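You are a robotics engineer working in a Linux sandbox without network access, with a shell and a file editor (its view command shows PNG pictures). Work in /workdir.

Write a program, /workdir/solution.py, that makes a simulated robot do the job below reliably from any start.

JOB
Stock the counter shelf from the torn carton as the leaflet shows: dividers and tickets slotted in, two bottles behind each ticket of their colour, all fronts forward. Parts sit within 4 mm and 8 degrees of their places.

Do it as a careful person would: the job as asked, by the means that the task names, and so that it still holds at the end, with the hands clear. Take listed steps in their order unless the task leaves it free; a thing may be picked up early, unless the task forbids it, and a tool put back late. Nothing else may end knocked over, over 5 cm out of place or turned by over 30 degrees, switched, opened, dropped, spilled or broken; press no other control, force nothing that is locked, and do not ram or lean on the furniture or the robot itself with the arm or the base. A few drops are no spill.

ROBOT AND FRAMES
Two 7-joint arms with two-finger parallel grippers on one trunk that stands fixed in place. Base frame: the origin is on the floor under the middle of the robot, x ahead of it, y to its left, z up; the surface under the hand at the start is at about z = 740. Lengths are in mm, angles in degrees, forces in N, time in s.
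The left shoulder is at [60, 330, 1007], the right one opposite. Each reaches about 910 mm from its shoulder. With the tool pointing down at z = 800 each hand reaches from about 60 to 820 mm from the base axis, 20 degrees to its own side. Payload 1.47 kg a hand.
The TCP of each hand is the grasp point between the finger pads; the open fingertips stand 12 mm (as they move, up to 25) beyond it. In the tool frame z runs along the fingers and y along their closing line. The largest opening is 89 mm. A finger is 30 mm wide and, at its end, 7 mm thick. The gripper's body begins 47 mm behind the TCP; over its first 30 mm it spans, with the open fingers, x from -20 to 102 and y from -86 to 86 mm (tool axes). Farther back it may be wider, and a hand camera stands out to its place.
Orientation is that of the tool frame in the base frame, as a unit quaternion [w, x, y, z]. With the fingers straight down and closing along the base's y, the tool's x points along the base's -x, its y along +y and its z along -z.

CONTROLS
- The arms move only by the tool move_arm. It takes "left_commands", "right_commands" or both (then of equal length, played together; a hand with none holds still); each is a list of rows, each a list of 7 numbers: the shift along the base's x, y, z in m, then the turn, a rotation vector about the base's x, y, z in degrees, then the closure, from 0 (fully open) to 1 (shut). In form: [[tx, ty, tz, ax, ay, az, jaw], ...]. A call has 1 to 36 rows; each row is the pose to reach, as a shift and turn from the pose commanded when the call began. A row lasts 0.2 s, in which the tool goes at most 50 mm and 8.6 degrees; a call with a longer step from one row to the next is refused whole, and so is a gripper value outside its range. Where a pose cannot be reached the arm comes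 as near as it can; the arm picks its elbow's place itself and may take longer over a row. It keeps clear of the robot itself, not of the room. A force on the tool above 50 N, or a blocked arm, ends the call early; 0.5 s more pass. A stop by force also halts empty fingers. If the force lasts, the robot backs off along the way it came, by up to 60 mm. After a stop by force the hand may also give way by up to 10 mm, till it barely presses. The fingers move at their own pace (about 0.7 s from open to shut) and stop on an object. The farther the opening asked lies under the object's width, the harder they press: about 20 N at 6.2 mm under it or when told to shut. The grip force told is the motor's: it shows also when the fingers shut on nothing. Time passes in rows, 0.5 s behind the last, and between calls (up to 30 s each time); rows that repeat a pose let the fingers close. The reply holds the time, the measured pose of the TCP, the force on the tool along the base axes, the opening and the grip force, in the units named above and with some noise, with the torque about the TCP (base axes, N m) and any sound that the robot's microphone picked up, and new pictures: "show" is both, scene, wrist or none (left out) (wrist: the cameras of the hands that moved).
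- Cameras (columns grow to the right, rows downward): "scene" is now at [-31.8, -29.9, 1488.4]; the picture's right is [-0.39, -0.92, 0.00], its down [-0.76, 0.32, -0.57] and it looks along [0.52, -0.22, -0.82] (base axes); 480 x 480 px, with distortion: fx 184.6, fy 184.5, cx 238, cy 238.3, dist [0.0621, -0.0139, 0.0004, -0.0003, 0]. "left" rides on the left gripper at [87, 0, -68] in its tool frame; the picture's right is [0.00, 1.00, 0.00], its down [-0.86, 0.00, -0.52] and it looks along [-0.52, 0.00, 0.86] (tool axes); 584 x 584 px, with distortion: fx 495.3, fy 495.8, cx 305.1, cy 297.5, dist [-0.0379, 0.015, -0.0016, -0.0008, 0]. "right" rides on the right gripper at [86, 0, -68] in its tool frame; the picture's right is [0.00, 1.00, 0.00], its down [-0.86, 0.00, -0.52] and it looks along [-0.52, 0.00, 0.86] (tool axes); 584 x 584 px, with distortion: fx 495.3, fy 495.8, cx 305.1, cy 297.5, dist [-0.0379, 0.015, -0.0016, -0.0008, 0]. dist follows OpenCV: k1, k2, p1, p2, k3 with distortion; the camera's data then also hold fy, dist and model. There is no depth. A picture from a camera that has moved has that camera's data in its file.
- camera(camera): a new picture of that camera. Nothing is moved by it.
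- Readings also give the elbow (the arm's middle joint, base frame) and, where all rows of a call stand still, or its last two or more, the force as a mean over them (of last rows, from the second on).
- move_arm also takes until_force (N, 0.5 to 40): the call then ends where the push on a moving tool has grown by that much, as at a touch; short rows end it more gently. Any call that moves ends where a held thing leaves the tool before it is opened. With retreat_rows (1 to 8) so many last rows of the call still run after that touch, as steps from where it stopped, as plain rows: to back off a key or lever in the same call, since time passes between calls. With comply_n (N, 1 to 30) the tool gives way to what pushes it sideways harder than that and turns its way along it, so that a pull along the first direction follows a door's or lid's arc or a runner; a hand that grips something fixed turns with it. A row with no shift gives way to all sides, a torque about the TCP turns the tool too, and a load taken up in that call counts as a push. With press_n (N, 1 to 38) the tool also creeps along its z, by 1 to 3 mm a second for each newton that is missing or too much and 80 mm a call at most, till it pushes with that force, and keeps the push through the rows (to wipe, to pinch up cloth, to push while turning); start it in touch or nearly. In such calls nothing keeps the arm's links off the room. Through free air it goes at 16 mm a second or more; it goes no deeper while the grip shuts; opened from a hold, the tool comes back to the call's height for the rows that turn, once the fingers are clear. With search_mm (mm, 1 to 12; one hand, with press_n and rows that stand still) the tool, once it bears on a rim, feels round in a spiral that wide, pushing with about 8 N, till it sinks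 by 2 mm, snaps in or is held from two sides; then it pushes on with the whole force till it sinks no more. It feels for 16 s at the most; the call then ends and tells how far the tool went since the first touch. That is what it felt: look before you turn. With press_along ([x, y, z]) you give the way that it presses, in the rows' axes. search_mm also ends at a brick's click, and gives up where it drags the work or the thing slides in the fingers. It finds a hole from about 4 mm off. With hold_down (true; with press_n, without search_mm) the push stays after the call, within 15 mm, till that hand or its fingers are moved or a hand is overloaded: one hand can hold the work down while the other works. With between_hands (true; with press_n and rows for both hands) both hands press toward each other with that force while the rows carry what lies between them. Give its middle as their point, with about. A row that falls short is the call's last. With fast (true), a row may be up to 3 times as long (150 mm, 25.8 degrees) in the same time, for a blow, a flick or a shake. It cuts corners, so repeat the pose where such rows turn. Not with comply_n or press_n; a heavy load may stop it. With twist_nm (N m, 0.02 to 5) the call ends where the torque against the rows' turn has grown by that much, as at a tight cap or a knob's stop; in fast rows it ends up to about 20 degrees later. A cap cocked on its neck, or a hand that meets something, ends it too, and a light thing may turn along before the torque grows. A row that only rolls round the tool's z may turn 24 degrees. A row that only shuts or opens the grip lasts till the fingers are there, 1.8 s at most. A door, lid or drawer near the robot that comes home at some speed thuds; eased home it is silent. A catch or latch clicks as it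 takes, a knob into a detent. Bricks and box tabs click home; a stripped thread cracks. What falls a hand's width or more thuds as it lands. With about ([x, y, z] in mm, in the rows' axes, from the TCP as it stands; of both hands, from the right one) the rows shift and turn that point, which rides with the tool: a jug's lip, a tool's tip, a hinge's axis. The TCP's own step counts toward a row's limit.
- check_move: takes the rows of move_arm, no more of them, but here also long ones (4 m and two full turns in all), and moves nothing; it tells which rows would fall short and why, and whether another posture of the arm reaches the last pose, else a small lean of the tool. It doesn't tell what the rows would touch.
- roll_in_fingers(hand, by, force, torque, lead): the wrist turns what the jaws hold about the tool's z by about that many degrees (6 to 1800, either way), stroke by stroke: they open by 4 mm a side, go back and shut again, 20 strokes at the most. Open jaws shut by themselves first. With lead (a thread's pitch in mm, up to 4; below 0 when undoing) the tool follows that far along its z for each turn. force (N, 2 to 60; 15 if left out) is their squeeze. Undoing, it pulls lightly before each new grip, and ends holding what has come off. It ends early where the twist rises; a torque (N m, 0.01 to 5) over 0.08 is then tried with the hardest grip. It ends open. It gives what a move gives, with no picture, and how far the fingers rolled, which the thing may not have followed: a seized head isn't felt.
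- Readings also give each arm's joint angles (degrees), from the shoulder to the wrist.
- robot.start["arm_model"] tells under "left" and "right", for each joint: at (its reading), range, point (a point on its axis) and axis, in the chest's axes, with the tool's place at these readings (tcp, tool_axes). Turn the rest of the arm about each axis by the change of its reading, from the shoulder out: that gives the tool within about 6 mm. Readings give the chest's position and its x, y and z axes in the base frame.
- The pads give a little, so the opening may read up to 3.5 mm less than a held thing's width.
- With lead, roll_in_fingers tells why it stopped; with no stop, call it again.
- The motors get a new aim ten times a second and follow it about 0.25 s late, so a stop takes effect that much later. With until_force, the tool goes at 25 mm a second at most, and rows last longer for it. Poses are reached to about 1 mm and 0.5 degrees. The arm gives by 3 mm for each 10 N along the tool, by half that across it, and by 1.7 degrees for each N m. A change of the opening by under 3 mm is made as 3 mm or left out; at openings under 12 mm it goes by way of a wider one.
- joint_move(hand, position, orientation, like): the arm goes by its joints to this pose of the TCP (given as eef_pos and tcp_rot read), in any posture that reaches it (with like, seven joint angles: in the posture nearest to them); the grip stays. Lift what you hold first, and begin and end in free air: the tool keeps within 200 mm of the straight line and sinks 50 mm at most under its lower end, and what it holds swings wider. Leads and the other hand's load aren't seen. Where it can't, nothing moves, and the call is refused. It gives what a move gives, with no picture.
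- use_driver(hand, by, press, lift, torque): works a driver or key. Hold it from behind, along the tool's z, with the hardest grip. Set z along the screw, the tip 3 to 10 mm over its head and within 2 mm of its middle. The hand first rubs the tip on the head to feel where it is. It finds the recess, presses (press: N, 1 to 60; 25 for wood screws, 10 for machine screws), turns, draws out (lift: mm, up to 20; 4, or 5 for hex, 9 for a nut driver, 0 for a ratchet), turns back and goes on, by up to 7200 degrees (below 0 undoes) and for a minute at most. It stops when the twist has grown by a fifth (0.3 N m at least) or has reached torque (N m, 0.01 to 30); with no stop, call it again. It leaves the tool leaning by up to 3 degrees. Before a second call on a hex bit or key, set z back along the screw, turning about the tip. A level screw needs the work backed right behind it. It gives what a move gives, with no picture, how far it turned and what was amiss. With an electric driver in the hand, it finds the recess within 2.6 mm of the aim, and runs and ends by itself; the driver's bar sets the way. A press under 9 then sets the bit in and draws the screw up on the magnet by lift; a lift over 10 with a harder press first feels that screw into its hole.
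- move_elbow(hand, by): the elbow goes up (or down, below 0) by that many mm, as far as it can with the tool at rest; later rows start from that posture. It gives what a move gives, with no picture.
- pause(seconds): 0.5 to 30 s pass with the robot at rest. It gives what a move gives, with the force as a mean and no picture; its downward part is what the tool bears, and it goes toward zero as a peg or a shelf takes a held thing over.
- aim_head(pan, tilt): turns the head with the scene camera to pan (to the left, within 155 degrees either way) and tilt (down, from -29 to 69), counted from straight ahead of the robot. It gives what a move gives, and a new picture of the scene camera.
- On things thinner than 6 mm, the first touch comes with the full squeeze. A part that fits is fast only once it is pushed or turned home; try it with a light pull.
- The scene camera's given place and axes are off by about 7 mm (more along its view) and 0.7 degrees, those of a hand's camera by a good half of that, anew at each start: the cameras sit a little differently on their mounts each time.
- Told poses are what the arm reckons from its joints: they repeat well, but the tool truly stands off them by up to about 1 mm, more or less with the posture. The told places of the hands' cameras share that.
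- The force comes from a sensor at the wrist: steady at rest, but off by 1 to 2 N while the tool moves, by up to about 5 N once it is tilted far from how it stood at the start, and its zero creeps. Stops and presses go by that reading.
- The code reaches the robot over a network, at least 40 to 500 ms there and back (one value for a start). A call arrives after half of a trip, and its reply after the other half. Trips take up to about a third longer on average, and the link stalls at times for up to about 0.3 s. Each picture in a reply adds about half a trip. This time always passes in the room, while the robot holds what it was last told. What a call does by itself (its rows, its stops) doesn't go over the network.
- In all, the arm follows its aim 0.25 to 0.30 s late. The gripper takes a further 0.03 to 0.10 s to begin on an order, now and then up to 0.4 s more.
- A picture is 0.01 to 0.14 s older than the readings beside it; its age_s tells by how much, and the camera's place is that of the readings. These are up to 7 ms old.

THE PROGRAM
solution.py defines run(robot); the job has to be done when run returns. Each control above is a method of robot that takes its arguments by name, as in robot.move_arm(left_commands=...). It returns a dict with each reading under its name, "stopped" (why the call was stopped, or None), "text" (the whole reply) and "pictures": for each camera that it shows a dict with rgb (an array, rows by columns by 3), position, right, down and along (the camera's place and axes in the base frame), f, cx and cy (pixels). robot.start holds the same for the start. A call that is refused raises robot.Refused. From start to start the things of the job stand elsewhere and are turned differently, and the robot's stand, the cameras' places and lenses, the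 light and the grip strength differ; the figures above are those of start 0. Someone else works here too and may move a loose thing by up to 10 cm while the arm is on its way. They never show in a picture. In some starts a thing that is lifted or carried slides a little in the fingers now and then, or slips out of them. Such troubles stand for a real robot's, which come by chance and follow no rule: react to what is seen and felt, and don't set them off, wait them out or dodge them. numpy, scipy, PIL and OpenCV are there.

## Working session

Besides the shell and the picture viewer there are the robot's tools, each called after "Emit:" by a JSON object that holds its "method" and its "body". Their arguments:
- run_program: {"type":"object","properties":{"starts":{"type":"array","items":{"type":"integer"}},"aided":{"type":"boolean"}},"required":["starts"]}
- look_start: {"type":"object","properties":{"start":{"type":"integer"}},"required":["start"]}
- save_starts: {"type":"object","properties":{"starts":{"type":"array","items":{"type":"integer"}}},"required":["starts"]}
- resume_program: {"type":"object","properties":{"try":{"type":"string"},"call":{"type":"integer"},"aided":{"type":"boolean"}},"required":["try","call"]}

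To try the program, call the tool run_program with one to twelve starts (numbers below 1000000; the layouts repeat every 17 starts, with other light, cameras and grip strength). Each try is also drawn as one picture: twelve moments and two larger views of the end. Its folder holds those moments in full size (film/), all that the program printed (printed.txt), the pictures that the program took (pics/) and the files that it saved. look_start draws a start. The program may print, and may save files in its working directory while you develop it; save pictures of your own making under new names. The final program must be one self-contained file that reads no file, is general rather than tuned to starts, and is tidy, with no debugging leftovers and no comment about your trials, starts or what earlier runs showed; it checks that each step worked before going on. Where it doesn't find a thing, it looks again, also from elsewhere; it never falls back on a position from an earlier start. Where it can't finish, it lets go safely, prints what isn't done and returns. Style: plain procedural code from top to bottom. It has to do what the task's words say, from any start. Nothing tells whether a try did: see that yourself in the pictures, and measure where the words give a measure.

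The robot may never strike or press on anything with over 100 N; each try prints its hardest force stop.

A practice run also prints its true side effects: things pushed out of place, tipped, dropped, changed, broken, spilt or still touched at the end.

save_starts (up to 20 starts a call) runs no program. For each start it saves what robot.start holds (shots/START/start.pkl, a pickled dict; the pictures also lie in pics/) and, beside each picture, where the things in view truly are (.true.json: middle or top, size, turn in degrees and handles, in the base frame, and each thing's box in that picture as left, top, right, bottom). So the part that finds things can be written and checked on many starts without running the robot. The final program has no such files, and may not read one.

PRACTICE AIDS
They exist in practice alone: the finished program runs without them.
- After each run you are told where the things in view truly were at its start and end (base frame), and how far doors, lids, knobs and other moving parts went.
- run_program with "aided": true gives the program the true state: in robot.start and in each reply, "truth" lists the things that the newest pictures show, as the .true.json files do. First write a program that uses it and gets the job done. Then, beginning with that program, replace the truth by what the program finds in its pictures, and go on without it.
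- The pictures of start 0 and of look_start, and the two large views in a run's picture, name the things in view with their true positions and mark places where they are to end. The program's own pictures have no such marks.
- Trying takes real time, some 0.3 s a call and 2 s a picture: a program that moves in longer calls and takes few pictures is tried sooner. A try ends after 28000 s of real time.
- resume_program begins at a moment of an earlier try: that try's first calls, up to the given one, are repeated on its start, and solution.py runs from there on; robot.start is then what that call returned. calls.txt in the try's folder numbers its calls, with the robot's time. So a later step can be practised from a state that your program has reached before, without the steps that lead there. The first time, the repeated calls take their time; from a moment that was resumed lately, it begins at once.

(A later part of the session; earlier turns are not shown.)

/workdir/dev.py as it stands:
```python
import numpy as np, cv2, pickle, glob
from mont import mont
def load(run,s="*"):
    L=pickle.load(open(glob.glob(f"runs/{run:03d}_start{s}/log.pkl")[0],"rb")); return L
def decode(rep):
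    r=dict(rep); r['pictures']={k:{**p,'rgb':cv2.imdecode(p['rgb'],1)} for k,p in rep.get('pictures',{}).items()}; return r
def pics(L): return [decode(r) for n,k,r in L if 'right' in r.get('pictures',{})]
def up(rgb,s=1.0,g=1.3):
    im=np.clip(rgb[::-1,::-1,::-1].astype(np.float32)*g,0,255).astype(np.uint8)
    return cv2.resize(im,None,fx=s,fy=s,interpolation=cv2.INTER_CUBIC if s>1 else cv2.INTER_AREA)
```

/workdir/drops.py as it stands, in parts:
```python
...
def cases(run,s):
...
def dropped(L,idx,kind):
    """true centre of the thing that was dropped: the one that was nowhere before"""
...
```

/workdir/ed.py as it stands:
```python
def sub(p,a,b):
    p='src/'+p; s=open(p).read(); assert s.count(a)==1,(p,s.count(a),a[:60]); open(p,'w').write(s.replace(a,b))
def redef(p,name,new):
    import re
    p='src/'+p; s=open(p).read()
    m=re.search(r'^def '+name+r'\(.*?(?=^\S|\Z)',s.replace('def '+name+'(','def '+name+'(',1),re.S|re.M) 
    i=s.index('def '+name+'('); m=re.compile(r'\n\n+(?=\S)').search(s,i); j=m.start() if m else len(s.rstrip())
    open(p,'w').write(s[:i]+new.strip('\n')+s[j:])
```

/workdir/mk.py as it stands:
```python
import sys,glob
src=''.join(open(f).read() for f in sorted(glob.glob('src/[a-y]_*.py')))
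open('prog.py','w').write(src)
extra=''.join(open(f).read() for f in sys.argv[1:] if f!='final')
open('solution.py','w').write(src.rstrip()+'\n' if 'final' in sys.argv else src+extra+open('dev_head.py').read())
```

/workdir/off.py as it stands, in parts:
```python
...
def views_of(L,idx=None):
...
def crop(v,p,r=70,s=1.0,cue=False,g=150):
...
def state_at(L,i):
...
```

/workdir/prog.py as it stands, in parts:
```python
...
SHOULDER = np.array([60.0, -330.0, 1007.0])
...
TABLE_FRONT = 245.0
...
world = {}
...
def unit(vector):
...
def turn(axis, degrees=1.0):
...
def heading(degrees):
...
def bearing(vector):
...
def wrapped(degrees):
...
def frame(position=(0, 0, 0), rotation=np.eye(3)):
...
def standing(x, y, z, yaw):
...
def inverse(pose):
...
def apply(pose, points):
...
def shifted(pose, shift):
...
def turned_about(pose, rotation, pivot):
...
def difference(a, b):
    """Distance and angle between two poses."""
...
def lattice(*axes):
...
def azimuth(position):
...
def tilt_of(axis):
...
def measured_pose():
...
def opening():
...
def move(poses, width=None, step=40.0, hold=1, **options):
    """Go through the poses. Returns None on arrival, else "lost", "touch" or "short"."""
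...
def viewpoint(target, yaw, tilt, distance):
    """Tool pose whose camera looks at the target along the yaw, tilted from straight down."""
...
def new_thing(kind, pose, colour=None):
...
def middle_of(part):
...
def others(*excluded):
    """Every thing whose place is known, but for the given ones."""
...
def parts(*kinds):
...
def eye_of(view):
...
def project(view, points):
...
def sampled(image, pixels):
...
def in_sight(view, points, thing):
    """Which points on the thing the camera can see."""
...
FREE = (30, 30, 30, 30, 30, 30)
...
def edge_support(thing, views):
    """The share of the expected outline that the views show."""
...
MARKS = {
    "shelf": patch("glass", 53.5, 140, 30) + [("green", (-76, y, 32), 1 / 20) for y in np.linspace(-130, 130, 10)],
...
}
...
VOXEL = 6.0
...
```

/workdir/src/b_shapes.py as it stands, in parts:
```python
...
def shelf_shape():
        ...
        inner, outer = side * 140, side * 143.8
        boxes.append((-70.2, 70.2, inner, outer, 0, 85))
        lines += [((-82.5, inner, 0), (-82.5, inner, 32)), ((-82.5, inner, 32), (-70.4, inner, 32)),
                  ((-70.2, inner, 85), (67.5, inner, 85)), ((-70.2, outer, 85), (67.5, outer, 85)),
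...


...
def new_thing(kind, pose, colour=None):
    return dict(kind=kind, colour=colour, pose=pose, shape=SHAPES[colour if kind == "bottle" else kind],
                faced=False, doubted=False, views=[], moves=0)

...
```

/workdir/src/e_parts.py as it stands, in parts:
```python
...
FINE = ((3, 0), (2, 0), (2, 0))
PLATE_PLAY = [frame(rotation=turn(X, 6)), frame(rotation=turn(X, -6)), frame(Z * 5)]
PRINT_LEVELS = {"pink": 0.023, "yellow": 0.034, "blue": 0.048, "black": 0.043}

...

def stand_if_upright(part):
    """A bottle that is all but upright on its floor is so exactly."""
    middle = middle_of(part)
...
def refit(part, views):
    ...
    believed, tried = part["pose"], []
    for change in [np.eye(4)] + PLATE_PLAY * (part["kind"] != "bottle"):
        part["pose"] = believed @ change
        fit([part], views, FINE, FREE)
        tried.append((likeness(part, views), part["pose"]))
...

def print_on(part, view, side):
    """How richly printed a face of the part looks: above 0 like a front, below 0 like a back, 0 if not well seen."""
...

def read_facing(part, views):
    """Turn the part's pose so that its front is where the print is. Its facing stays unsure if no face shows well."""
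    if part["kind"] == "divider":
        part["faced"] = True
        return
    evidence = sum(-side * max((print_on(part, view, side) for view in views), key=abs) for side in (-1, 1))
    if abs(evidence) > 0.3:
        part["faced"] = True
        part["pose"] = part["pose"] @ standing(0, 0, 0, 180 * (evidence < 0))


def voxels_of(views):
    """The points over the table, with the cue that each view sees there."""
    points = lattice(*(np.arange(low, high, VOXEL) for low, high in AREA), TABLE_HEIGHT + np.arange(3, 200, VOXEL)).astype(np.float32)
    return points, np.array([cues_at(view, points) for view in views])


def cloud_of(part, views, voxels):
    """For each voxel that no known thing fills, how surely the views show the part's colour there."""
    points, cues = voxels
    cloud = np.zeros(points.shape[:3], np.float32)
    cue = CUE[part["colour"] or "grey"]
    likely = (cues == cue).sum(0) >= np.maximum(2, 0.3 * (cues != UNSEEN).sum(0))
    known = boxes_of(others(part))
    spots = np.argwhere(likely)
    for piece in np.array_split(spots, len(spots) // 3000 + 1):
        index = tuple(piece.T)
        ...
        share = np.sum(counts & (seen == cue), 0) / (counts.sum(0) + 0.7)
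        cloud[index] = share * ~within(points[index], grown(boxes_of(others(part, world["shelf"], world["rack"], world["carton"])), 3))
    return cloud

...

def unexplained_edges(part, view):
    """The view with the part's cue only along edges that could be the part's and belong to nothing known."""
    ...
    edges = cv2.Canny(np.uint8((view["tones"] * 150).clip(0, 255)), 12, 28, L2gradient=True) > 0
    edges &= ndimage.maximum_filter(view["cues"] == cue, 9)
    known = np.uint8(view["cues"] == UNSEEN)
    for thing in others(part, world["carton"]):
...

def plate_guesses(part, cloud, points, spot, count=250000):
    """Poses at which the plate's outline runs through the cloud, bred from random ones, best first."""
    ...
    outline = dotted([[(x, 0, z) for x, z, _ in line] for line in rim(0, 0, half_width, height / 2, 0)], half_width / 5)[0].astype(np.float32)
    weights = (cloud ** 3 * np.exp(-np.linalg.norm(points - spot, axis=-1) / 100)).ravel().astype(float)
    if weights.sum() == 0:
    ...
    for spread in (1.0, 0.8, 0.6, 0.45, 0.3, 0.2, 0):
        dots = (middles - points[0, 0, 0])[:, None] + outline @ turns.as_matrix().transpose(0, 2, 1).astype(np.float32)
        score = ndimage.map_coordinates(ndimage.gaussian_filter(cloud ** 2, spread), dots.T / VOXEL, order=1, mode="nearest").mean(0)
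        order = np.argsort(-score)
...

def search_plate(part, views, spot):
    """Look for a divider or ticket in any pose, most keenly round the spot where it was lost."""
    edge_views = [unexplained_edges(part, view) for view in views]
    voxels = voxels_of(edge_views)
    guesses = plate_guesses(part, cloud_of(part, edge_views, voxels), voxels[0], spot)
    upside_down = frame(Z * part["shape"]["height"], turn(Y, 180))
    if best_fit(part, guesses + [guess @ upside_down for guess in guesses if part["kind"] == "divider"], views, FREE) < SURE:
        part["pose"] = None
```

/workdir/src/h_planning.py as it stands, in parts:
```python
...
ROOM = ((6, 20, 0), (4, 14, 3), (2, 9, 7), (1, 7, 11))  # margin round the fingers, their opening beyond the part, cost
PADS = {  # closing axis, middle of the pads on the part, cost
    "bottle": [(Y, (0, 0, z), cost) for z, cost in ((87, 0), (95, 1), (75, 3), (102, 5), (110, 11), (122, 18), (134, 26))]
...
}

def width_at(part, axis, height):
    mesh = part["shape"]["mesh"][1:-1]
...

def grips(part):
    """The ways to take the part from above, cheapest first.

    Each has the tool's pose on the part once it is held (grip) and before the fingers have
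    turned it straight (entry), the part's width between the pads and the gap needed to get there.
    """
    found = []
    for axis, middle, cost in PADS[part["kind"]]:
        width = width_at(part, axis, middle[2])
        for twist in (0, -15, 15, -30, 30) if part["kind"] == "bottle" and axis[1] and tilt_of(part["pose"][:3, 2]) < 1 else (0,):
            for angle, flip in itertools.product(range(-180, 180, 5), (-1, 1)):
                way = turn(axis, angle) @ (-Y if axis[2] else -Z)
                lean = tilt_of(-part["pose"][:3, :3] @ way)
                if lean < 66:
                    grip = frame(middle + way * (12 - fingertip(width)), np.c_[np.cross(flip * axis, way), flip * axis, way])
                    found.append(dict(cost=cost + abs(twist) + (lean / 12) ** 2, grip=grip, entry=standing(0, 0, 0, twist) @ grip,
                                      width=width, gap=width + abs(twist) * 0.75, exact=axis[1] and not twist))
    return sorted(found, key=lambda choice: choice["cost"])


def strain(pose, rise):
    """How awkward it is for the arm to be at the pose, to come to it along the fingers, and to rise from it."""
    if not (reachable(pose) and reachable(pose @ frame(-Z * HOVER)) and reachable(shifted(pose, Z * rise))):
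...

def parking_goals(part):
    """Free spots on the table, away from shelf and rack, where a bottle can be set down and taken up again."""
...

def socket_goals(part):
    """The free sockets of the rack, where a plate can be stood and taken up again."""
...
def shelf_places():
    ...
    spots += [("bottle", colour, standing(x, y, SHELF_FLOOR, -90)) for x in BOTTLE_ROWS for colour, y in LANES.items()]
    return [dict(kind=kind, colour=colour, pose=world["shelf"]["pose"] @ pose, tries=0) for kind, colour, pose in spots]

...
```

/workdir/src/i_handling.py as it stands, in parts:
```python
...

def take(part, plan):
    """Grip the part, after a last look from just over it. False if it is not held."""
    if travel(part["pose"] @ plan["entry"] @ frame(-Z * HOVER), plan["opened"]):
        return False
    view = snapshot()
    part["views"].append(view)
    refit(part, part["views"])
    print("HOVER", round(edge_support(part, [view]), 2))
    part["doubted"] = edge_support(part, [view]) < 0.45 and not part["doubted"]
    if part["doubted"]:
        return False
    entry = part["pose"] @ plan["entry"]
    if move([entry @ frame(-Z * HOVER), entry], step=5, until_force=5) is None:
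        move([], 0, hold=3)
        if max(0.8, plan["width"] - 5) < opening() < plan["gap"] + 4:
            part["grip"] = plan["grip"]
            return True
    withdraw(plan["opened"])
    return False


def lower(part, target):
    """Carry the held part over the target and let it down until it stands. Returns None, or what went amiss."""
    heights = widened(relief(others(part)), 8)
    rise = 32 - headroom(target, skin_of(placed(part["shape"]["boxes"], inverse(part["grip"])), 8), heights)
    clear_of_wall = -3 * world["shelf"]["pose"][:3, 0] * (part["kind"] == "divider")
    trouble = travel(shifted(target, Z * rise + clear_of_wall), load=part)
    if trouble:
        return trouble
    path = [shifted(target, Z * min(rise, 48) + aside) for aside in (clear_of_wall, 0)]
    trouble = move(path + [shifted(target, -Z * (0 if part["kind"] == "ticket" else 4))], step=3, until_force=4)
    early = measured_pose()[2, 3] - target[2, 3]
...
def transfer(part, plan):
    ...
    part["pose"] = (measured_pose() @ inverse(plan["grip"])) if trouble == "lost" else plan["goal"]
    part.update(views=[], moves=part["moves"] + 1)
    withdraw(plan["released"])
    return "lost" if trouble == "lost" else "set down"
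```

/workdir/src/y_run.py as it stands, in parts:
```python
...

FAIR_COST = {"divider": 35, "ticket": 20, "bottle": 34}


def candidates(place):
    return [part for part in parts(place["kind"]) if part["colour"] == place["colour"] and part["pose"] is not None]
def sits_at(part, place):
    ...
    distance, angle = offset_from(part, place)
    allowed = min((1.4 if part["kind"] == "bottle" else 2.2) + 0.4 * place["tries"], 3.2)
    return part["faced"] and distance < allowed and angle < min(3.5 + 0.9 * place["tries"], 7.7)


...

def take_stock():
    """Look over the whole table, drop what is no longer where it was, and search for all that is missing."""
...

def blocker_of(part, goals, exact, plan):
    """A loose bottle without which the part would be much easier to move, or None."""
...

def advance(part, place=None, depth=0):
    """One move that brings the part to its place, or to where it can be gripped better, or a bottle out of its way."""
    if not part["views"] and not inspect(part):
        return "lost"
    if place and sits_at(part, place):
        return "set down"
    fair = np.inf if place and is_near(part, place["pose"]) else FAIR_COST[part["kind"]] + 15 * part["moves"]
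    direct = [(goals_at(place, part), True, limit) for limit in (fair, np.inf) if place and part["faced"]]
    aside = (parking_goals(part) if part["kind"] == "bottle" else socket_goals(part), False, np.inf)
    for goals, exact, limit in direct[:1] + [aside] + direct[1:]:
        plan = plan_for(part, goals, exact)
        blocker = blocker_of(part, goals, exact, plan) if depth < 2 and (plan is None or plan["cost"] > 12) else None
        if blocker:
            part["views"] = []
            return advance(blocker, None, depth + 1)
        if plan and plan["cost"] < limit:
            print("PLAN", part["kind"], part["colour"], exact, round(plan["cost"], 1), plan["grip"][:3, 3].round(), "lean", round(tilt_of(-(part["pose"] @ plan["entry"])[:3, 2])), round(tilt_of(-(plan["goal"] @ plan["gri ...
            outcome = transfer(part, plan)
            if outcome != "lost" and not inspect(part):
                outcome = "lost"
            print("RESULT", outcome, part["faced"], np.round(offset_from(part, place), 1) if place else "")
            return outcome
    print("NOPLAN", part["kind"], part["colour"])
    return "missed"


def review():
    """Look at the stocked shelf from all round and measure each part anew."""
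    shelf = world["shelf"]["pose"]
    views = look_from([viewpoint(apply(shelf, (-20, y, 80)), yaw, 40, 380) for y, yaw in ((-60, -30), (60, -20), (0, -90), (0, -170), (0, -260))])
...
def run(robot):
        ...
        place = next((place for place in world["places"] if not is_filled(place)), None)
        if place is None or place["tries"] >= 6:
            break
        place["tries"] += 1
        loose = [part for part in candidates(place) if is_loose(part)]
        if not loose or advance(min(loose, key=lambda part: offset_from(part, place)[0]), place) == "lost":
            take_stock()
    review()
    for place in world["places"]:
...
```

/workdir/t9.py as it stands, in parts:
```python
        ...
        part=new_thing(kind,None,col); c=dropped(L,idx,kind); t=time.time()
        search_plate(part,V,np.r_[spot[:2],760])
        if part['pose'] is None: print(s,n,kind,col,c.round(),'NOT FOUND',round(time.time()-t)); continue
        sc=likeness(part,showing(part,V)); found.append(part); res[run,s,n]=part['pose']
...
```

```bash
cd /workdir && cat > t10.py <<'E'
from drops import *
ims=[]
for s,ns in ((1,(0,2,6)),(5,(0,3,5))):
    C=cases(18,s)
    for n in ns:
        L,idx,kind,col,spot=C[n]; V=views_of(L,idx); state_at(L,idx[0])
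        part=new_thing(kind,None,col); c=dropped(L,idx,kind)
        E=[unexplained_edges(part,v) for v in V]; vox=voxels_of(E); cl=cloud_of(part,E,vox)
        G=plate_guesses(part,cl,vox[0],np.r_[spot[:2],760])
        print(s,n,kind,col,[int(np.linalg.norm(middle_of(dict(part,pose=g))-c)) for g in G],(cl>0.3).sum())
        i,j=np.round((c-vox[0][0,0,0])[:2]/VOXEL).astype(int); pad=np.pad(cl,((25,25),(25,25),(0,0)))[i:i+50,j:j+50]
        im=np.vstack([pad.max(2),pad.max(0).T[:20][::-1],pad.max(1).T[:20][::-1]])
        ims.append(np.vstack([cv2.cvtColor(cv2.resize(np.uint8(im*280),None,fx=4.4,fy=4.4,interpolation=cv2.INTER_NEAREST),cv2.COLOR_GRAY2BGR),crop(E[0],c,110,1,True),crop(E[2],c,110,1,True)]))
cv2.imwrite('v/a.png',np.hstack(ims))
E
python3 t10.py
```

```text
1 0 divider None [65, 166, 155, 152, 78, 166, 164, 170, 77, 156, 76, 79] 2633
1 2 divider None [283, 293, 288, 281, 277, 287, 285, 282, 285, 295, 287, 285] 5185
1 6 ticket black [127, 127, 137, 132, 128, 127, 130, 139, 143, 136, 131, 126] 1316
5 0 divider None [179, 173, 179, 180, 174, 179, 180, 178, 179, 176, 175, 179] 2608
5 3 ticket pink [39, 39, 38, 21, 36, 39, 39, 39, 37, 23, 37, 37] 670
5 5 ticket blue [36, 34, 30, 30, 42, 29, 31, 42, 30, 34, 29, 28] 234
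```

View /workdir/v/a.png

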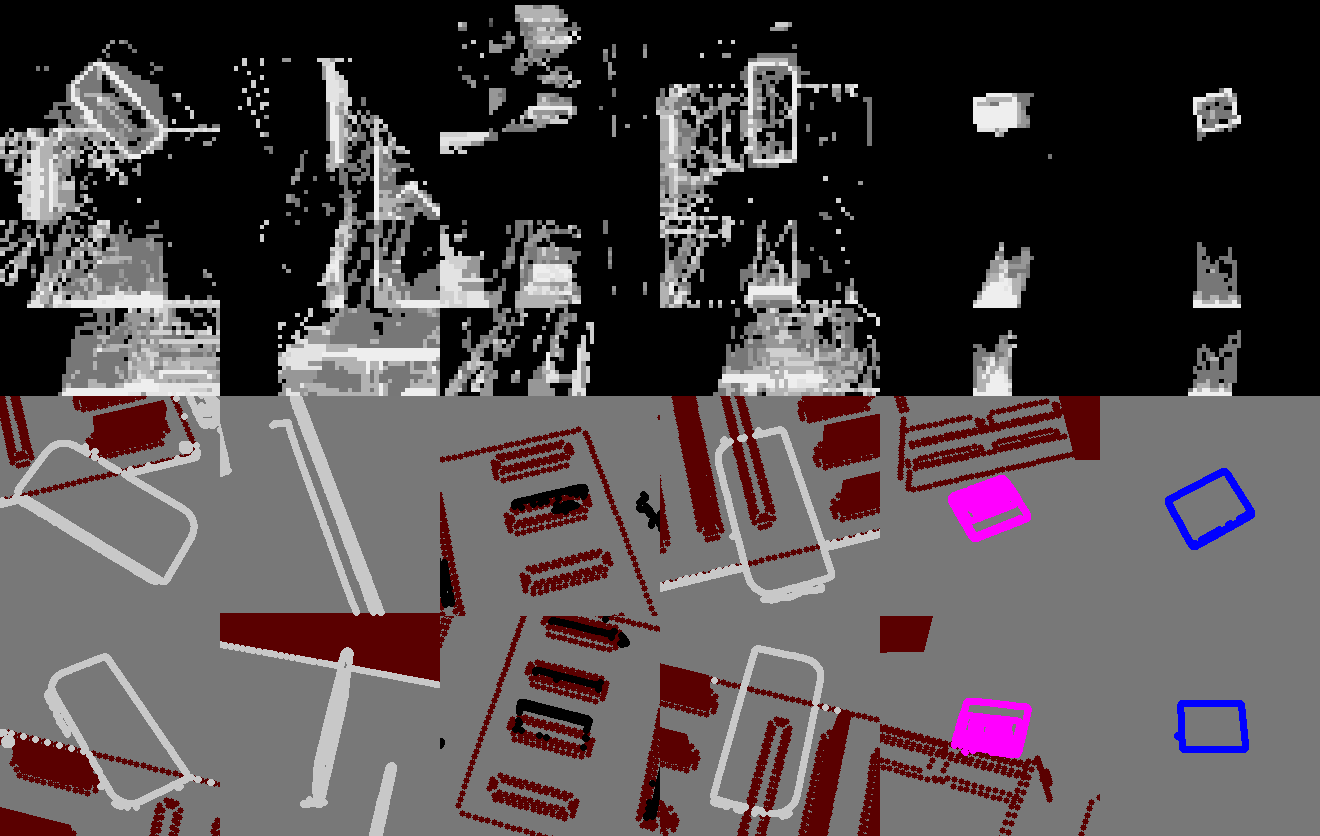

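```bash
cd /workdir && python3 - <<'E'
from ed import *
sub('e_parts.py','''    edges &= ndimage.maximum_filter(view["cues"] == cue, 9)
''','''    region = ndimage.binary_fill_holes(ndimage.maximum_filter(view["cues"] == cue, 7))
    edges &= region & ~ndimage.minimum_filter(region, 15) if part["colour"] else ndimage.maximum_filter(view["cues"] == cue, 7)
''')
sub('e_parts.py','''        dots = (middles - points[0, 0, 0])[:, None] + outline @ turns.as_matrix().transpose(0, 2, 1).astype(np.float32)
''','''        dots = outline @ turns.as_matrix().transpose(0, 2, 1).astype(np.float32)
        middles[:, 2] = np.maximum(middles[:, 2], table_height() + 1.5 - dots[..., 2].min(1))
        dots += (middles - points[0, 0, 0])[:, None]
''')
E
python3 mk.py; python3 t9.py
```

```text
1 0 divider None [458.   9. 748.] 0.92 [ 0.   1.4 -0.1] tilt from flat 5 3
1 1 divider None [405. -61. 769.] 0.87 [ 0.6  1.4 -0.1] tilt from flat 90 3
1 2 divider None [ 294. -119.  769.] 0.88 [-1.5  1.3 -0.4] tilt from flat 90 3
1 3 ticket pink [482.  26. 754.] NOT FOUND 3
1 4 ticket yellow [658. -22. 769.] 0.93 [-0.8  2.1  0.1] tilt from flat 82 3
1 5 ticket blue [ 401. -191.  766.] 0.82 [ 0.2  1.8 -0.1] tilt from flat 90 3
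1 6 ticket black [608. -21. 769.] 0.79 [  34.4 -126.8   -9.2] tilt from flat 80 3
5 0 divider None [520.  60. 762.] 0.95 [-0.4  1.4  0.9] tilt from flat 0 3
5 1 divider None [462.  46. 756.] 0.95 [-0.3  1.  -0.1] tilt from flat 11 3
5 2 divider None [ 331. -211.  769.] 0.89 [-1.6  0.8  0. ] tilt from flat 90 3
5 3 ticket pink [ 447. -172.  742.] 0.92 [-0.2  1.4 -0.7] tilt from flat 2 3
5 4 ticket yellow [660. -33. 780.] 0.86 [-0.6  1.2 -0.2] tilt from flat 90 3
5 5 ticket blue [ 339. -135.  742.] 0.98 [-1.   1.3 -0.8] tilt from flat 0 3
5 6 ticket black [540. -37. 757.] 0.71 [-0.7  0.3 -0.1] tilt from flat 6 3
10 0 divider None [498. -37. 747.] 0.92 [0.4 0.9 0.3] tilt from flat 5 3
10 1 divider None [414. -18. 746.] 0.93 [ 0.   0.8 -0.6] tilt from flat 3 3
10 2 divider None [567.  67. 762.] 0.96 [0.5 1.  0.5] tilt from flat 0 3
10 3 ticket pink [ 539. -193.  787.] 0.95 [0.  0.9 0.3] tilt from flat 90 3
10 4 ticket yellow [ 498. -239.  742.] 0.97 [-0.   0.9 -0.2] tilt from flat 1 3
10 5 ticket blue [558. -72. 769.] 0.93 [-0.7  0.8  0.2] tilt from flat 82 3
10 6 ticket black [660. -71. 775.] 0.89 [ 0.7  0.2 -0.8] tilt from flat 87 3
```

```bash
cd /workdir && cat > t11.py <<'E'
from off import *
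import re
L=load(17,4); last=0
for l in open('runs/017_start4/printed.txt'):
    m=re.match(r'  #(\d+)',l)
    if m: last=int(m[1])
    if l.startswith('PLAN bottle pink False 21.1'): break
state_at(L,last+1)
for t in parts('bottle'): print(t['colour'],middle_of(t).round(1),round(tilt_of(t['pose'][:3,2]),1),round(bearing(t['pose'][:3,0]),1), t['pose'][2,3].round(1))
print(world['shelf']['pose'][:3,3])
part=[t for t in parts('bottle') if t['colour']=='pink' and middle_of(t)[0]<560][0]; place=world['places'][11]
heights = relief(others(part)); print(is_near(part,place['pose']))
for ch in grips(part):
    if ch['exact'] and abs(ch['grip'][2,2])>0.999 and ch['grip'][1,1]>0:
        for name,P in (('src',part['pose']),('goal',place['pose'])):
            p=P@ch['grip']; print(name,ch['grip'][2,3].round(),round(strain(p,30),1),[[round(float(headroom(p,hand_points(round(ch['width']+e)),widened(heights,m)))) for e in (x,0)] for m,x,_ in ROOM[2:]],end='; ')
        print()
E
python3 t11.py
```

```text
pink [584.1 -95.1 837.7] 0.0 -94.4 770.2
pink [533.1 -95.4 837.7] 0.0 -89.9 770.2
yellow [ 585.2 -166.2  837.7] 0.0 -89.3 770.2
yellow [ 521.5 -550.6  812.7] 0.0 74.2 745.2
blue [ 536.2 -740.9  807.7] 0.0 11.8 740.2
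blue [ 586.2 -236.8  837.7] 0.0 -87.1 770.2
black [ 318.7 -242.3  807.7] 0.0 173.1 740.2
black [ 585.  -304.8  837.7] 0.0 -90.6 770.2
[ 563.66393592 -200.40406564  740.15333603]
True
src 100.0 0.0 [[-22, -16], [-15, -16]]; goal 100.0 0.0 [[-59, -49], [-48, -49]]; 
src 108.0 0.0 [[-14, -8], [-7, -8]]; goal 108.0 0.0 [[-51, -41], [-40, -41]]; 
src 88.0 0.0 [[-34, -28], [-27, -28]]; goal 88.0 0.0 [[-71, -61], [-60, -61]]; 
src 115.0 0.0 [[-7, -1], [0, 8]]; goal 115.0 0.0 [[-44, -34], [-33, -34]]; 
src 123.0 0.0 [[1, 7], [8, 16]]; goal 123.0 0.0 [[-36, -26], [-25, -26]]; 
src 135.0 0.0 [[20, 19], [19, 28]]; goal 135.0 0.0 [[-13, -14], [-14, 12]]; 
src 147.0 0.0 [[32, 40], [31, 40]]; goal 147.0 0.0 [[-1, -2], [-2, 24]]; 
```

```bash
cd /workdir && cat > t12.py <<'E'
from off import *
import pickle,collections
def raw(part,view,side,low,high,depth,er):
    points = apply(part["pose"], lattice(np.arange(-15, 16), [side * depth], np.arange(low, high))[:, 0])
    cs=unit(eye_of(view) - middle_of(part)) @ part["pose"][:3, 1] * side
    if cs < 0.45: return None
    seen = ndimage.binary_erosion(in_sight(view, points.reshape(-1, 3), part).reshape(points.shape[:2]), iterations=er)
    if seen.sum() < (150 if er==3 else 60): return None
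    face = np.log(sampled(view["rgb"], project(view, points)) + 0.5)
    iso = np.linalg.norm(cv2.GaussianBlur(face, (0, 0), 1) - cv2.GaussianBlur(face, (0, 0), 2), axis=2)
    hor = np.linalg.norm(ndimage.gaussian_filter(face,(1,1,0)) - ndimage.gaussian_filter(face,(2.5,1,0)), axis=2)
    return [np.percentile(d[seen], q) for d in (iso,hor) for q in (80,55)]
D=collections.defaultdict(list)
for run,s in ((17,9),(17,0),(17,4),(17,7),(16,7),(18,5),(18,10)):
    L=load(run,s); V=views_of(L)
    for a,v in enumerate(V[22:],22):
        j=V[min(a+2,len(V)-1)]['i']+1
        state_at(L,min(j,len(L)-1))
        for part in parts('bottle','ticket'):
            if part['pose'] is None or tilt_of(part['pose'][:3,2])>9: continue
            m=middle_of(part)
            if np.linalg.norm(eye_of(v)-m)>340: continue
            T=[t for t in v['truth'] if np.linalg.norm(t['centre']-m)<3.5]
            if not T: continue
            yaw=[val for k,val in T[0].items() if 'turn' in k or 'yaw' in k][0]
            d=abs(wrapped(yaw-bearing(part['pose'][:3,0])))
            if 12<d<168: continue
            if d>90: part['pose']=part['pose']@standing(0,0,0,180)
            for side in (-1,1):
                r=raw(part,v,side,*((41,76,15) if part['kind']=='bottle' else (11,32,2)),3)
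                if r: D[part['kind'],part['colour'],'front' if side<0 else 'back'].append(r)
                if part['kind']=='ticket':
                    r=raw(part,v,side,32,41,2,1)
                    if r: D['strip',part['colour'],'front' if side<0 else 'back'].append(r)
for k in sorted(D):
    a=np.array(D[k])*1000; q=(0,5,50) if k[2]=='front' else (50,95,100)
    print(*k,len(a),*[np.percentile(a[:,i],q).round().astype(int) for i in range(4)])
E
python3 t12.py
```

```text
bottle black back 22 [ 14  35 159] [ 7 18 42] [ 12  43 149] [ 7 20 51]
bottle black front 34 [61 68 86] [38 41 53] [55 57 78] [23 27 37]
bottle blue back 24 [17 25 27] [10 15 18] [18 24 25] [10 14 15]
bottle blue front 37 [ 68  77 106] [40 44 69] [ 67  69 102] [33 36 50]
bottle pink back 24 [15 23 24] [ 9 12 13] [19 33 33] [ 9 17 17]
bottle pink front 39 [32 34 46] [23 23 32] [40 41 55] [27 28 37]
bottle yellow back 25 [18 28 30] [11 17 19] [21 39 45] [12 22 26]
bottle yellow front 35 [39 48 70] [21 22 38] [30 33 48] [12 17 27]
strip black back 19 [ 8 12 12] [5 7 8] [ 5 11 13] [3 7 8]
strip black front 43 [ 79  95 149] [ 57  70 111] [32 42 61] [19 23 34]
strip blue back 32 [ 9 26 74] [5 9 9] [ 5 29 89] [4 6 6]
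strip blue front 37 [65 68 98] [40 46 69] [52 53 70] [20 23 34]
strip pink back 23 [ 9 57 78] [ 6 10 10] [ 7 70 86] [4 7 7]
strip pink front 52 [37 48 59] [26 32 43] [25 36 47] [ 9 16 21]
strip yellow back 13 [11 84 86] [ 7 11 12] [  8 105 113] [5 7 9]
strip yellow front 56 [34 37 49] [22 25 33] [18 19 30] [ 9 10 16]
ticket black back 13 [10 84 87] [ 7 15 19] [ 5 12 12] [3 7 7]
ticket black front 43 [ 79  99 122] [58 69 82] [ 80  90 115] [46 49 64]
ticket blue back 24 [ 11  71 115] [ 7 23 31] [ 6 11 11] [4 7 9]
ticket blue front 37 [ 88  91 121] [61 64 91] [101 107 132] [60 62 83]
ticket pink back 8 [12 15 15] [6 9 9] [5 9 9] [3 6 6]
ticket pink front 52 [ 74  91 123] [51 62 83] [ 82  98 132] [50 56 85]
ticket yellow back 2 [83 98 99] [29 32 32] [10 12 12] [7 9 9]
ticket yellow front 57 [ 90  98 124] [65 68 88] [101 106 131] [64 66 86]
```

```bash
cd /workdir && python3 - <<'E'
from ed import *
# ---- perception
sub('e_parts.py','PRINT_LEVELS = {"pink": 0.023, "yellow": 0.034, "blue": 0.048, "black": 0.043}','PRINT_LEVELS = {"pink": 0.017, "yellow": 0.021, "blue": 0.027, "black": 0.026, "name": 0.016}')
sub('e_parts.py','PLATE_PLAY = [frame(rotation=turn(X, 6)), frame(rotation=turn(X, -6)), frame(Z * 5)]\n','')
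redef('e_parts.py','stand_if_upright','''
def lowest_of(part):
    return apply(part["pose"], part["shape"]["mesh"])[..., 2].min()


def settle(part, believed):
    """A bottle that all but stands on its floor, or a plate that all but lies on it, does so exactly.

    The fingers set a bottle's heading more truly than pictures tell it, so that heading is kept unless it is clearly wrong.
    """
    middle, floor, normal = middle_of(part), floor_under(middle_of(part)), part["pose"][:3, 1]
    part["squared"] = part["squared"] and difference(part["pose"], believed)[1] < 11
    if part["kind"] == "bottle" and tilt_of(part["pose"][:3, 2]) < 3 and abs(part["pose"][2, 3] - floor) < 3.5:
        part["pose"] = standing(*middle[:2], floor, bearing((believed if part["squared"] else part["pose"])[:3, 0]))
    elif part["kind"] != "bottle":
        if tilt_of(abs(normal)) < 3.5 and middle[2] < floor + 3.8:
            part["pose"] = turned_about(part["pose"], turn(np.cross(normal, Z), np.degrees(np.sign(normal[2]))), middle)
        if lowest_of(part) < floor + 1.5 and tilt_of(abs(normal)) < 40:
            part["pose"] = shifted(part["pose"], Z * (floor - lowest_of(part)))


def play_of(part):
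    """The part's pose and, for a plate, that pose leaning either way or not quite down."""
    if part["kind"] == "bottle":
        return [part["pose"]]
    foot, level = np.r_[middle_of(part)[:2], lowest_of(part)], np.cross(part["pose"][:3, 1], Z)
    return [turned_about(part["pose"], turn(level, lean), foot) for lean in (0, 5, -5, 9, -9)] + [shifted(part["pose"], Z * 5)]
''')
sub('e_parts.py','''    for change in [np.eye(4)] + PLATE_PLAY * (part["kind"] != "bottle"):
        part["pose"] = believed @ change
''','''    for part["pose"] in play_of(part):
''')
sub('e_parts.py','''    stand_if_upright(part)
    return score''','''    settle(part, believed)
    return score''')
redef('e_parts.py','print_on','''
def print_on(part, views, side, low, high, level):
    """How richly printed a band across a face of the part looks: above 0 if more than the level, 0 if it is not well seen."""
    depth, border = (15, 3) if part["kind"] == "bottle" else (2, 1)
    points = apply(part["pose"], lattice(np.arange(-15, 16), [side * depth], np.arange(low, high))[:, 0])
    readings = []
    for view in views:
        seen = ndimage.binary_erosion(in_sight(view, points.reshape(-1, 3), part).reshape(points.shape[:2]), iterations=border)
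        if seen.sum() > 120 and unit(eye_of(view) - middle_of(part)) @ part["pose"][:3, 1] * side > 0.45:
            face = np.log(sampled(view["rgb"], project(view, points)) + 0.5)
            detail = np.linalg.norm(cv2.GaussianBlur(face, (0, 0), 1) - cv2.GaussianBlur(face, (0, 0), 2), axis=2)
            readings.append(np.log(np.percentile(detail[seen], 55) / PRINT_LEVELS[level] + 1e-3))
    return np.mean(readings) if readings else 0.0


def upside_down(part):
    return part["pose"] @ frame(Z * part["shape"]["height"], turn(Y, 180))
''')
redef('e_parts.py','read_facing','''
def read_facing(part, views):
    """Turn the part's pose so that its front and its top are where the views show them. Its facing stays unsure if they do not.

    A front is more richly printed than a back. A ticket has its name at the top, and a divider its round corners.
    """
    if part["kind"] == "divider":
        if edge_support(dict(part, pose=upside_down(part), twin=part), views) > edge_support(part, views) + 0.015:
            part["pose"] = upside_down(part)
        part["faced"] = True
        return
    band = (41, 76) if part["kind"] == "bottle" else (13, 31)
    front = print_on(part, views, -1, *band, part["colour"]) - print_on(part, views, 1, *band, part["colour"])
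    if abs(front) < 0.3:
        return
    part["pose"] = part["pose"] @ standing(0, 0, 0, 180 * (front < 0))
    if part["kind"] == "bottle":
        part["faced"] = tilt_of(part["pose"][:3, 2]) < 10
        return
    top = print_on(part, views, -1, 32, 41, "name") - print_on(part, views, -1, 2, 11, "name")
    if abs(top) > 0.25:
        part.update(faced=True, pose=part["pose"] if top > 0 else upside_down(part))
''')
sub('e_parts.py','''        if edge_support(dict(part, pose=upside_down(part), twin=part), views) > edge_support(part, views) + 0.015:
            part["pose"] = upside_down(part)
''','''        believed, support = part["pose"], edge_support(part, views)
        part["pose"] = upside_down(part)
        if edge_support(part, views) < support + 0.015:
            part["pose"] = believed
''')
redef('e_parts.py','search_plate','''
def search_plate(part, views, spot):
    """Look for a divider or ticket in any pose, most keenly round the spot where it was lost."""
    edge_views = [unexplained_edges(part, view) for view in views]
    voxels = voxels_of(edge_views)
    cloud = cloud_of(part, edge_views, voxels)
    for nearness in (70, 1000):
        guesses = plate_guesses(part, cloud, voxels[0], np.exp(-np.linalg.norm(voxels[0] - spot, axis=-1) / nearness))
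        guesses += [upside_down(dict(part, pose=guess)) for guess in guesses if part["kind"] == "divider"]
        guesses += [pose for socket in free_sockets(part) for pose in play_of(dict(part, pose=socket))]
        if best_fit(part, guesses, views, FREE) > SURE:
            return True
    part["pose"] = None
    return False
''')
sub('e_parts.py','def plate_guesses(part, cloud, points, spot, count=250000):','def plate_guesses(part, cloud, points, keenness, count=250000):')
sub('e_parts.py','''(cloud ** 3 * np.exp(-np.linalg.norm(points - spot, axis=-1) / 100))''','''(cloud ** 3 * keenness)''')
sub('e_parts.py','''        cloud[index] = share * ~within(points[index], grown(boxes_of(others(part, world["shelf"], world["rack"], world["carton"])), 3))
''','''        cloud[index] = share * ~within(points[index], filled)
''')
sub('e_parts.py','''    known = boxes_of(others(part))
    spots''','''    known = boxes_of(others(part))
    filled = np.concatenate([grown(boxes_of([thing]), 1 if thing["kind"] in MARKS else 4) for thing in others(part)])
    spots''')
sub('e_parts.py','''def unexplained_edges(''','''def free_sockets(part):
    taken = grown(boxes_of([plate for plate in others(part) if plate["kind"] != "bottle"]), 8)
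    return [pose for pose in socket_poses(part["kind"]) if not within(apply(pose, [Z * 20, Z * 30 + X * 20, Z * 30 - X * 20]), taken).any()]


def unexplained_edges(''')
sub('b_shapes.py','faced=False, doubted=False,','faced=False, squared=False, doubted=False,')
sub('b_shapes.py','''        boxes.append((-70.2, 70.2, inner, outer, 0, 85))
''','''        boxes += [(-70.2, 70.2, inner, outer, 0, 85), (-42, 42, outer, side * 163, 0, 3)]
''')
# ---- planning
s=open('src/h_planning.py').read()
i=s.index('PADS = {'); j=s.index('def width_at')
s=s[:i]+'''PADS = {  # closing axis, middle of the pads on the part (x, z), cost
    "bottle": [(Y, 0, z, cost) for z, cost in ((87, 0), (95, 1), (75, 3), (102, 5), (110, 11), (122, 18), (137, 26))]
    + [(X, 0, z, cost) for z, cost in ((75, 25), (87, 26), (60, 26), (100, 30), (40, 34), (120, 40))],
    "divider": [(Y, x, z, abs(x) / 2 + abs(z - 30) / 2) for x in (0, -20, 20, -45, 45, -62, 62) for z in (30, 38, 46, 18, 56, 2)]
    + [(Z, x, 29, 30 + abs(x) / 3) for x in (0, -15, 15, -30, 30, -42, 42)],
    "ticket": [(Y, x, z, abs(x) / 2 + min(2 * abs(z - 33), 24)) for x in (0, -12, 12, -25, 25) for z in (31, 33, 35, 37, 40, 43, 21, 10, 0)]
    + [(X, 0, z, 30 + abs(z - 28) / 2) for z in (28, 21, 35, 14, 7)] + [(Z, x, 21.5, 34 + abs(x) / 2) for x in (0, -9, 9, -17, 17)],
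}
# How far below the middle of a lying part the fingers reach when they take it by its sides, and the cost.
DEPTHS = {"bottle": ((11, 0), (5, 6)), "divider": ((4, 0), (1, 4)), "ticket": ((4, 0), (1, 4))}


'''+s[j:]
open('src/h_planning.py','w').write(s)
redef('h_planning.py','grips','''
def grips(part):
    """The ways to take the part from above, cheapest first.

    Each has the tool's pose on the part once it is held (grip) and before the fingers have
    turned it straight (entry), the part's width between the pads and the gap needed to get there.
    """
    found, up = [], part["pose"][2, :3]
    lying = abs(up[1]) > 0.6
    for axis, x, z, cost in PADS[part["kind"]]:
        width, by_faces = width_at(part, axis, z), bool(axis[1])
        twists = (0, -15, 15, -30, 30) if part["kind"] == "bottle" and by_faces and tilt_of(up) < 1 else (0,)
        depths = DEPTHS[part["kind"]] if lying and not by_faces else ((np.inf, 0),) * (by_faces or part["kind"] == "bottle")
        ways = [turn(axis, angle) @ (-Y if axis[2] else -Z) for angle in range(-180, 180, 5)]
        for way, flip, twist, (depth, shallowness) in itertools.product([way for way in ways if tilt_of(Z * -(way @ up)) < 66], (-1, 1), twists, depths):
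            rotation = np.c_[np.cross(flip * axis, way), flip * axis, way]
            excess = max(0, 12 * abs(way[1]) + 14 * abs(rotation[1, 0]) - depth)
            grip = frame((x, excess * np.sign(up[1]), z) + way * (12 - fingertip(width)), rotation)
            found.append(dict(cost=cost + abs(twist) + shallowness + (tilt_of(Z * -(way @ up)) / 12) ** 2, grip=grip, entry=standing(0, 0, 0, twist) @ grip,
                              width=width, gap=width + abs(twist) * 0.75, exact=by_faces and not twist, edgewise=not by_faces and part["kind"] != "bottle"))
    return sorted(found, key=lambda choice: choice["cost"])
''')
redef('h_planning.py','parking_goals','''
def parking_spots(part, room):
    """A few free spots on the table, away from shelf and rack and well within reach, each with its cost."""
    spots = lattice(np.arange(TABLE_FRONT + 50 + room, 720, 20), np.arange(-800, 260, 20), [table_height()]).reshape(-1, 3)
    span = np.linalg.norm((spots - SHOULDER)[:, :2], axis=1)
    heights, fixtures = relief(others(part)), relief([world["shelf"], world["rack"]])
    costs = np.linalg.norm(spots - middle_of(part), axis=1) / 80 + np.maximum(0, 380 - span) / 20
    for margin, cost, relevant in ((room, np.inf, heights), (room + 25, 6, heights), (90, 8, fixtures), (130, 3, fixtures)):
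        costs[height_at(widened(relevant, margin), spots) > table_height() + 1] += cost
    costs[(span > 650) | (apply(inverse(world["shelf"]["pose"]), spots)[:, 1] < WALLS[1] + 130)] = np.inf
    return [(costs[i], spots[i]) for i in np.argsort(costs)[:25:5]]
''')
redef('h_planning.py','socket_goals','''
def standing_goals(part, quarter_turns=(0,)):
    """Where the part can be stood and taken up again: a bottle on the table, a plate in a free socket of the rack."""
    if part["kind"] == "bottle":
        return [(cost + abs(heading(yaw)[1]), standing(*spot, yaw)) for cost, spot in parking_spots(part, 45) for yaw in range(0, 360, 30)]
    half_width, _, half_height = part["shape"]["boxes"][0, 4]
    stances = [frame(Z * (half_width if quarters else half_height), turn(Z, yaw) @ turn(Y, 90 * quarters)) @ frame(-Z * half_height)
               for quarters in quarter_turns for yaw in (0, 180)]
    return [(max(0, np.linalg.norm((socket[:3, 3] - SHOULDER)[:2]) - 660) / 5, socket @ stance) for socket in free_sockets(part) for stance in stances]


def lying_goals(part):
    """Where the part can be laid flat on the table, with the face up that is up now."""
    _, half_depth, half_height = part["shape"]["boxes"][0, 4]
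    stance = frame(Z * half_depth, turn(X, 90 if part["pose"][2, 1] > 0 else -90)) @ frame(-Z * half_height)
    return [(cost, standing(*spot, yaw) @ stance) for cost, spot in parking_spots(part, 42 if part["kind"] == "ticket" else 80)[:3:2] for yaw in range(0, 360, 45)]


def leading_to(part, goals, further):
    """Those of the goals from which one of the further goals can be reached, with that move's cost added."""
    plans = [plan_for(dict(part, pose=pose), further, False, [part]) for _, pose in goals]
    return [(cost + plan["cost"], pose) for (cost, pose), plan in zip(goals, plans) if plan]


def stages(part, place):
    """The goals for the part's next move, best first: its place, else stances from which it can be gripped better.

    Each comes with whether it is the place itself, and the cost from which the next ones are preferred.
    """
    direct = place is not None and part["faced"]
    if direct:
        yield goals_at(place, part), True, np.inf if is_near(part, place["pose"]) else FAIR_COST[part["kind"]] + 15 * part["moves"]
    goals = standing_goals(part)
    yield goals, False, np.inf
    if direct:
        yield goals_at(place, part), True, np.inf
    if part["kind"] != "bottle":
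        on_end = leading_to(part, standing_goals(part, (-1, 1)), goals)
        yield on_end, False, np.inf
        goals = goals + [(cost + 40, pose) for cost, pose in on_end]
    yield leading_to(part, lying_goals(part), goals), False, np.inf
''')
sub('h_planning.py','ROOM = ','FAIR_COST = {"divider": 35, "ticket": 20, "bottle": 34}\nROOM = ')
sub('y_run.py','FAIR_COST = {"divider": 35, "ticket": 20, "bottle": 34}\n\n\n','')
sub('h_planning.py','''    return [dict(kind=kind, colour=colour, pose=world["shelf"]["pose"] @ pose, tries=0)''','''    return [dict(kind=kind, colour=colour, pose=world["shelf"]["pose"] @ pose, tries=0, fittings=0)''')
# ---- handling
redef('i_handling.py','take','''
def take(part, plan):
    """Grip the part, after a last look from just over it. False if it is not held."""
    if travel(part["pose"] @ plan["entry"] @ frame(-Z * HOVER), plan["opened"]):
        return False
    view = snapshot()
    part["views"].append(view)
    refit(part, part["views"])
    print("HOVER", round(edge_support(part, [view]), 2))
    part["doubted"] = edge_support(part, [view]) < 0.45 and not part["doubted"]
    if part["doubted"]:
        return False
    entry = part["pose"] @ plan["entry"]
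    growth = fingertip(plan["width"]) - fingertip(plan["opened"])
    move([entry @ frame(-Z * HOVER), entry @ frame(Z * (growth + 3) * plan["edgewise"])], step=4, until_force=3 if plan["edgewise"] else 5)
    depth = (inverse(entry) @ measured_pose())[2, 3]
    if plan["edgewise"] and depth > -4:
        # The fingertips have found what the plate lies on. They grow longer as they shut, so they back off by that much.
        deeper = frame(Z * (depth - growth))
        plan.update(grip=plan["grip"] @ deeper, target=plan["target"] @ deeper)
        move([entry @ deeper])
        print("EDGE", round(depth - growth, 1))
    if depth > -4:
        move([], 0, hold=3)
        if max(0.8, plan["width"] - 5) < opening() < plan["gap"] + 4:
            part["grip"] = plan["grip"]
            return True
    print("MISS", round(depth, 1), opening())
    withdraw(plan["opened"])
    return False
''')
sub('i_handling.py','''    part.update(views=[], moves=part["moves"] + 1)
''','''    by_body = plan["exact"] and plan["grip"][2, 3] < 130
    part.update(views=[], moves=part["moves"] + 1, squared=trouble is None and (by_body or part["squared"]))
''')
# ---- run
sub('y_run.py','''    allowed = min((1.4 if part["kind"] == "bottle" else 2.2) + 0.4 * place["tries"], 3.2)
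    return part["faced"] and distance < allowed and angle < min(3.5 + 0.9 * place["tries"], 7.7)
''','''    allowed = min((1.5 if part["kind"] == "bottle" else 2.2) + 0.4 * place["fittings"], 3.2)
    return part["faced"] and distance < allowed and angle < min(3.5 + 0.9 * place["fittings"], 7.7)
''')
redef('y_run.py','take_stock','''
def take_stock(spot):
    """Look round the spot and over the whole table, drop what is no longer where it was, and search for all that is missing."""
    spot = np.r_[spot[:2], table_height() + 30]
    views = look_from([viewpoint(spot, yaw, 25, 400) for yaw in azimuth(spot) - np.array([255, 180, 105, 30])]) + overview()
    for part in parts("divider", "ticket", "bottle"):
        if part["pose"] is not None and refit(part, showing(part, views)) < SURE and not inspect(part):
            forget(part)
    score, pose = locate("carton", views)
    if score > LEAST_SCORE["carton"]:
        world["carton"]["pose"] = pose
    find_bottles(views)
    for plate in parts("divider", "ticket"):
        if plate["pose"] is None:
            search_plate(plate, views, spot)
    print("STOCK", [(p["kind"], p["colour"], None if p["pose"] is None else middle_of(p).round().tolist()) for p in parts("divider", "ticket", "bottle") if p["moves"] and not p["views"] and (p["pose"] is None or is_loose(p))])


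def forget(part):
    """Give up the part's pose, and note where it was last."""
    world["last seen"] = middle_of(part)
    part.update(pose=None, faced=False, squared=False, views=[])
''')
redef('y_run.py','blocker_of','''
def blocker_of(part, goals, exact, plan, movable):
    """One of the movable parts without which this part would be much easier to move, or None."""
    ends = np.array([middle_of(part), goals[0][1][:3, 3]])[:, :2]
    gaps = [np.linalg.norm(ends - middle_of(other)[:2], axis=1).min() for other in movable]
    near = [movable[i] for i in np.argsort(gaps) if gaps[i] < 220][:4]
    for count in range(1, len(near) + 1):
        easier = plan_for(part, goals, exact, near[:count])
        if easier and (plan is None or easier["cost"] < plan["cost"] - 12):
            return near[count - 1]
    return None
''')
redef('y_run.py','advance','''
def advance(part, place=None, depth=0):
    """One move that brings the part to its place, or to where it can be gripped better, or another part out of its way."""
    if not part["views"] and not inspect(part):
        forget(part)
        return
    if place and sits_at(part, place):
        return
    bottles = [other for other in others(part) if other["kind"] == "bottle"]
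    for movable in ([bottle for bottle in bottles if is_loose(bottle)], bottles):
        for goals, exact, limit in stages(part, place):
            plan = plan_for(part, goals, exact)
            blocker = blocker_of(part, goals, exact, plan, movable) if goals and depth < 2 and (plan is None or plan["cost"] > 12) else None
            if blocker:
                part["views"] = []
                return advance(blocker, None, depth + 1)
            if plan and plan["cost"] < limit:
                print("PLAN", part["kind"], part["colour"], exact, round(plan["cost"], 1), plan["grip"][:3, 3].round(), "lean", round(tilt_of(-(part["pose"] @ plan["entry"])[:3, 2])), round(tilt_of(-(plan["goal"] @ plan["grip"])[:3, 2])), plan["opened"], plan["released"], plan["goal"][:3, 3].round())
                outcome = transfer(part, plan)
                if exact and outcome == "set down":
                    place["fittings"] += 1
                if outcome == "lost" or not inspect(part):
                    print("RESULT lost")
                    return forget(part)
                print("RESULT", outcome, part["faced"], np.round(offset_from(part, place), 1) if place else "")
                return
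    print("NOPLAN", part["kind"], part["colour"])
    part["views"] = []
''')
sub('y_run.py','''        if place is None or place["tries"] >= 6:
            break
        place["tries"] += 1
        loose = [part for part in candidates(place) if is_loose(part)]
        if not loose or advance(min(loose, key=lambda part: offset_from(part, place)[0]), place) == "lost":
            take_stock()
''','''        if place is None or place["tries"] >= 12:
            break
        place["tries"] += 1
        loose = [part for part in candidates(place) if is_loose(part)]
        if loose:
            advance(min(loose, key=lambda part: offset_from(part, place)[0]), place)
        if "last seen" in world or not loose:
            take_stock(world.get("last seen", place["pose"][:3, 3]))
            world.pop("last seen", None)
''')
E
python3 mk.py; sed -i 's/search_plate(part,V,np.r_\[spot\[:2\],760\])/search_plate(part,V,np.r_[spot[:2],770]) and (refit(part,V),read_facing(part,V))/; s/,round(time.time()-t))$/,part["faced"],part["pose"][2,:3].round(1) if part["pose"] is not None else 0,round(time.time()-t))/' t9.py; python3 t9.py
```

```text
1 0 divider None [458.   9. 748.] 0.92 [0.  1.4 0.4] tilt from flat 5 True [0.1 1.  0.1] 4
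1 1 divider None [405. -61. 769.] 0.87 [ 0.6  1.4 -0.1] tilt from flat 90 True [0. 0. 1.] 4
1 2 divider None [ 294. -119.  769.] 0.87 [-1.4  1.3 -0.4] tilt from flat 90 True [-0. -0. -1.] 3
1 3 ticket pink [482.  26. 754.] NOT FOUND 6
1 4 ticket yellow [658. -22. 769.] 0.93 [-0.8  2.1  0.1] tilt from flat 82 False [-0.  -0.1  1. ] 3
1 5 ticket blue [ 401. -191.  766.] 0.83 [ 0.2  1.8 -0.1] tilt from flat 90 True [ 1. -0.  0.] 3
1 6 ticket black [608. -21. 769.] 0.76 [  34.3 -115.5   -9.1] tilt from flat 79 False [-0.   0.2  1. ] 3
5 0 divider None [520.  60. 762.] 0.95 [-0.4  1.4  0.9] tilt from flat 0 True [-0.  1.  0.] 4
5 1 divider None [462.  46. 756.] 0.94 [-0.3  1.  -0.5] tilt from flat 11 True [-0.2  1.   0. ] 4
5 2 divider None [ 331. -211.  769.] 0.89 [-1.6  0.8  0. ] tilt from flat 90 True [-0. -0. -1.] 4
5 3 ticket pink [ 447. -172.  742.] 0.94 [-0.2  1.4  0. ] tilt from flat 0 True [ 0. -1.  0.] 4
5 4 ticket yellow [660. -33. 780.] 0.85 [-0.5  1.2 -0.2] tilt from flat 90 True [-0.9 -0.   0.4] 4
5 5 ticket blue [ 339. -135.  742.] 0.94 [-1.   1.3  0. ] tilt from flat 0 False [0. 1. 0.] 4
5 6 ticket black [540. -37. 757.] 0.78 [-1.2  0.4  2.7] tilt from flat 12 False [0.1 1.  0.2] 4
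10 0 divider None [498. -37. 747.] 0.93 [0.4 0.9 0.7] tilt from flat 5 True [0.1 1.  0.1] 3
10 1 divider None [414. -18. 746.] 0.95 [-0.4  1.   0.8] tilt from flat 4 True [-0.1  1.   0. ] 3
10 2 divider None [567.  67. 762.] 0.97 [0.5 1.  0.5] tilt from flat 0 True [-0.  1. -0.] 4
10 3 ticket pink [ 539. -193.  787.] 0.95 [0.  1.  0.3] tilt from flat 90 True [-0.3 -0.   1. ] 4
10 4 ticket yellow [ 498. -239.  742.] 0.97 [-0.   0.9  0.3] tilt from flat 0 True [-0. -1. -0.] 4
10 5 ticket blue [558. -72. 769.] 0.93 [-0.7  0.9  0.2] tilt from flat 82 False [0.  0.1 1. ] 3
10 6 ticket black [660. -71. 775.] 0.89 [ 0.6  0.1 -0.1] tilt from flat 87 False [ 0.2 -0.   1. ] 3
```

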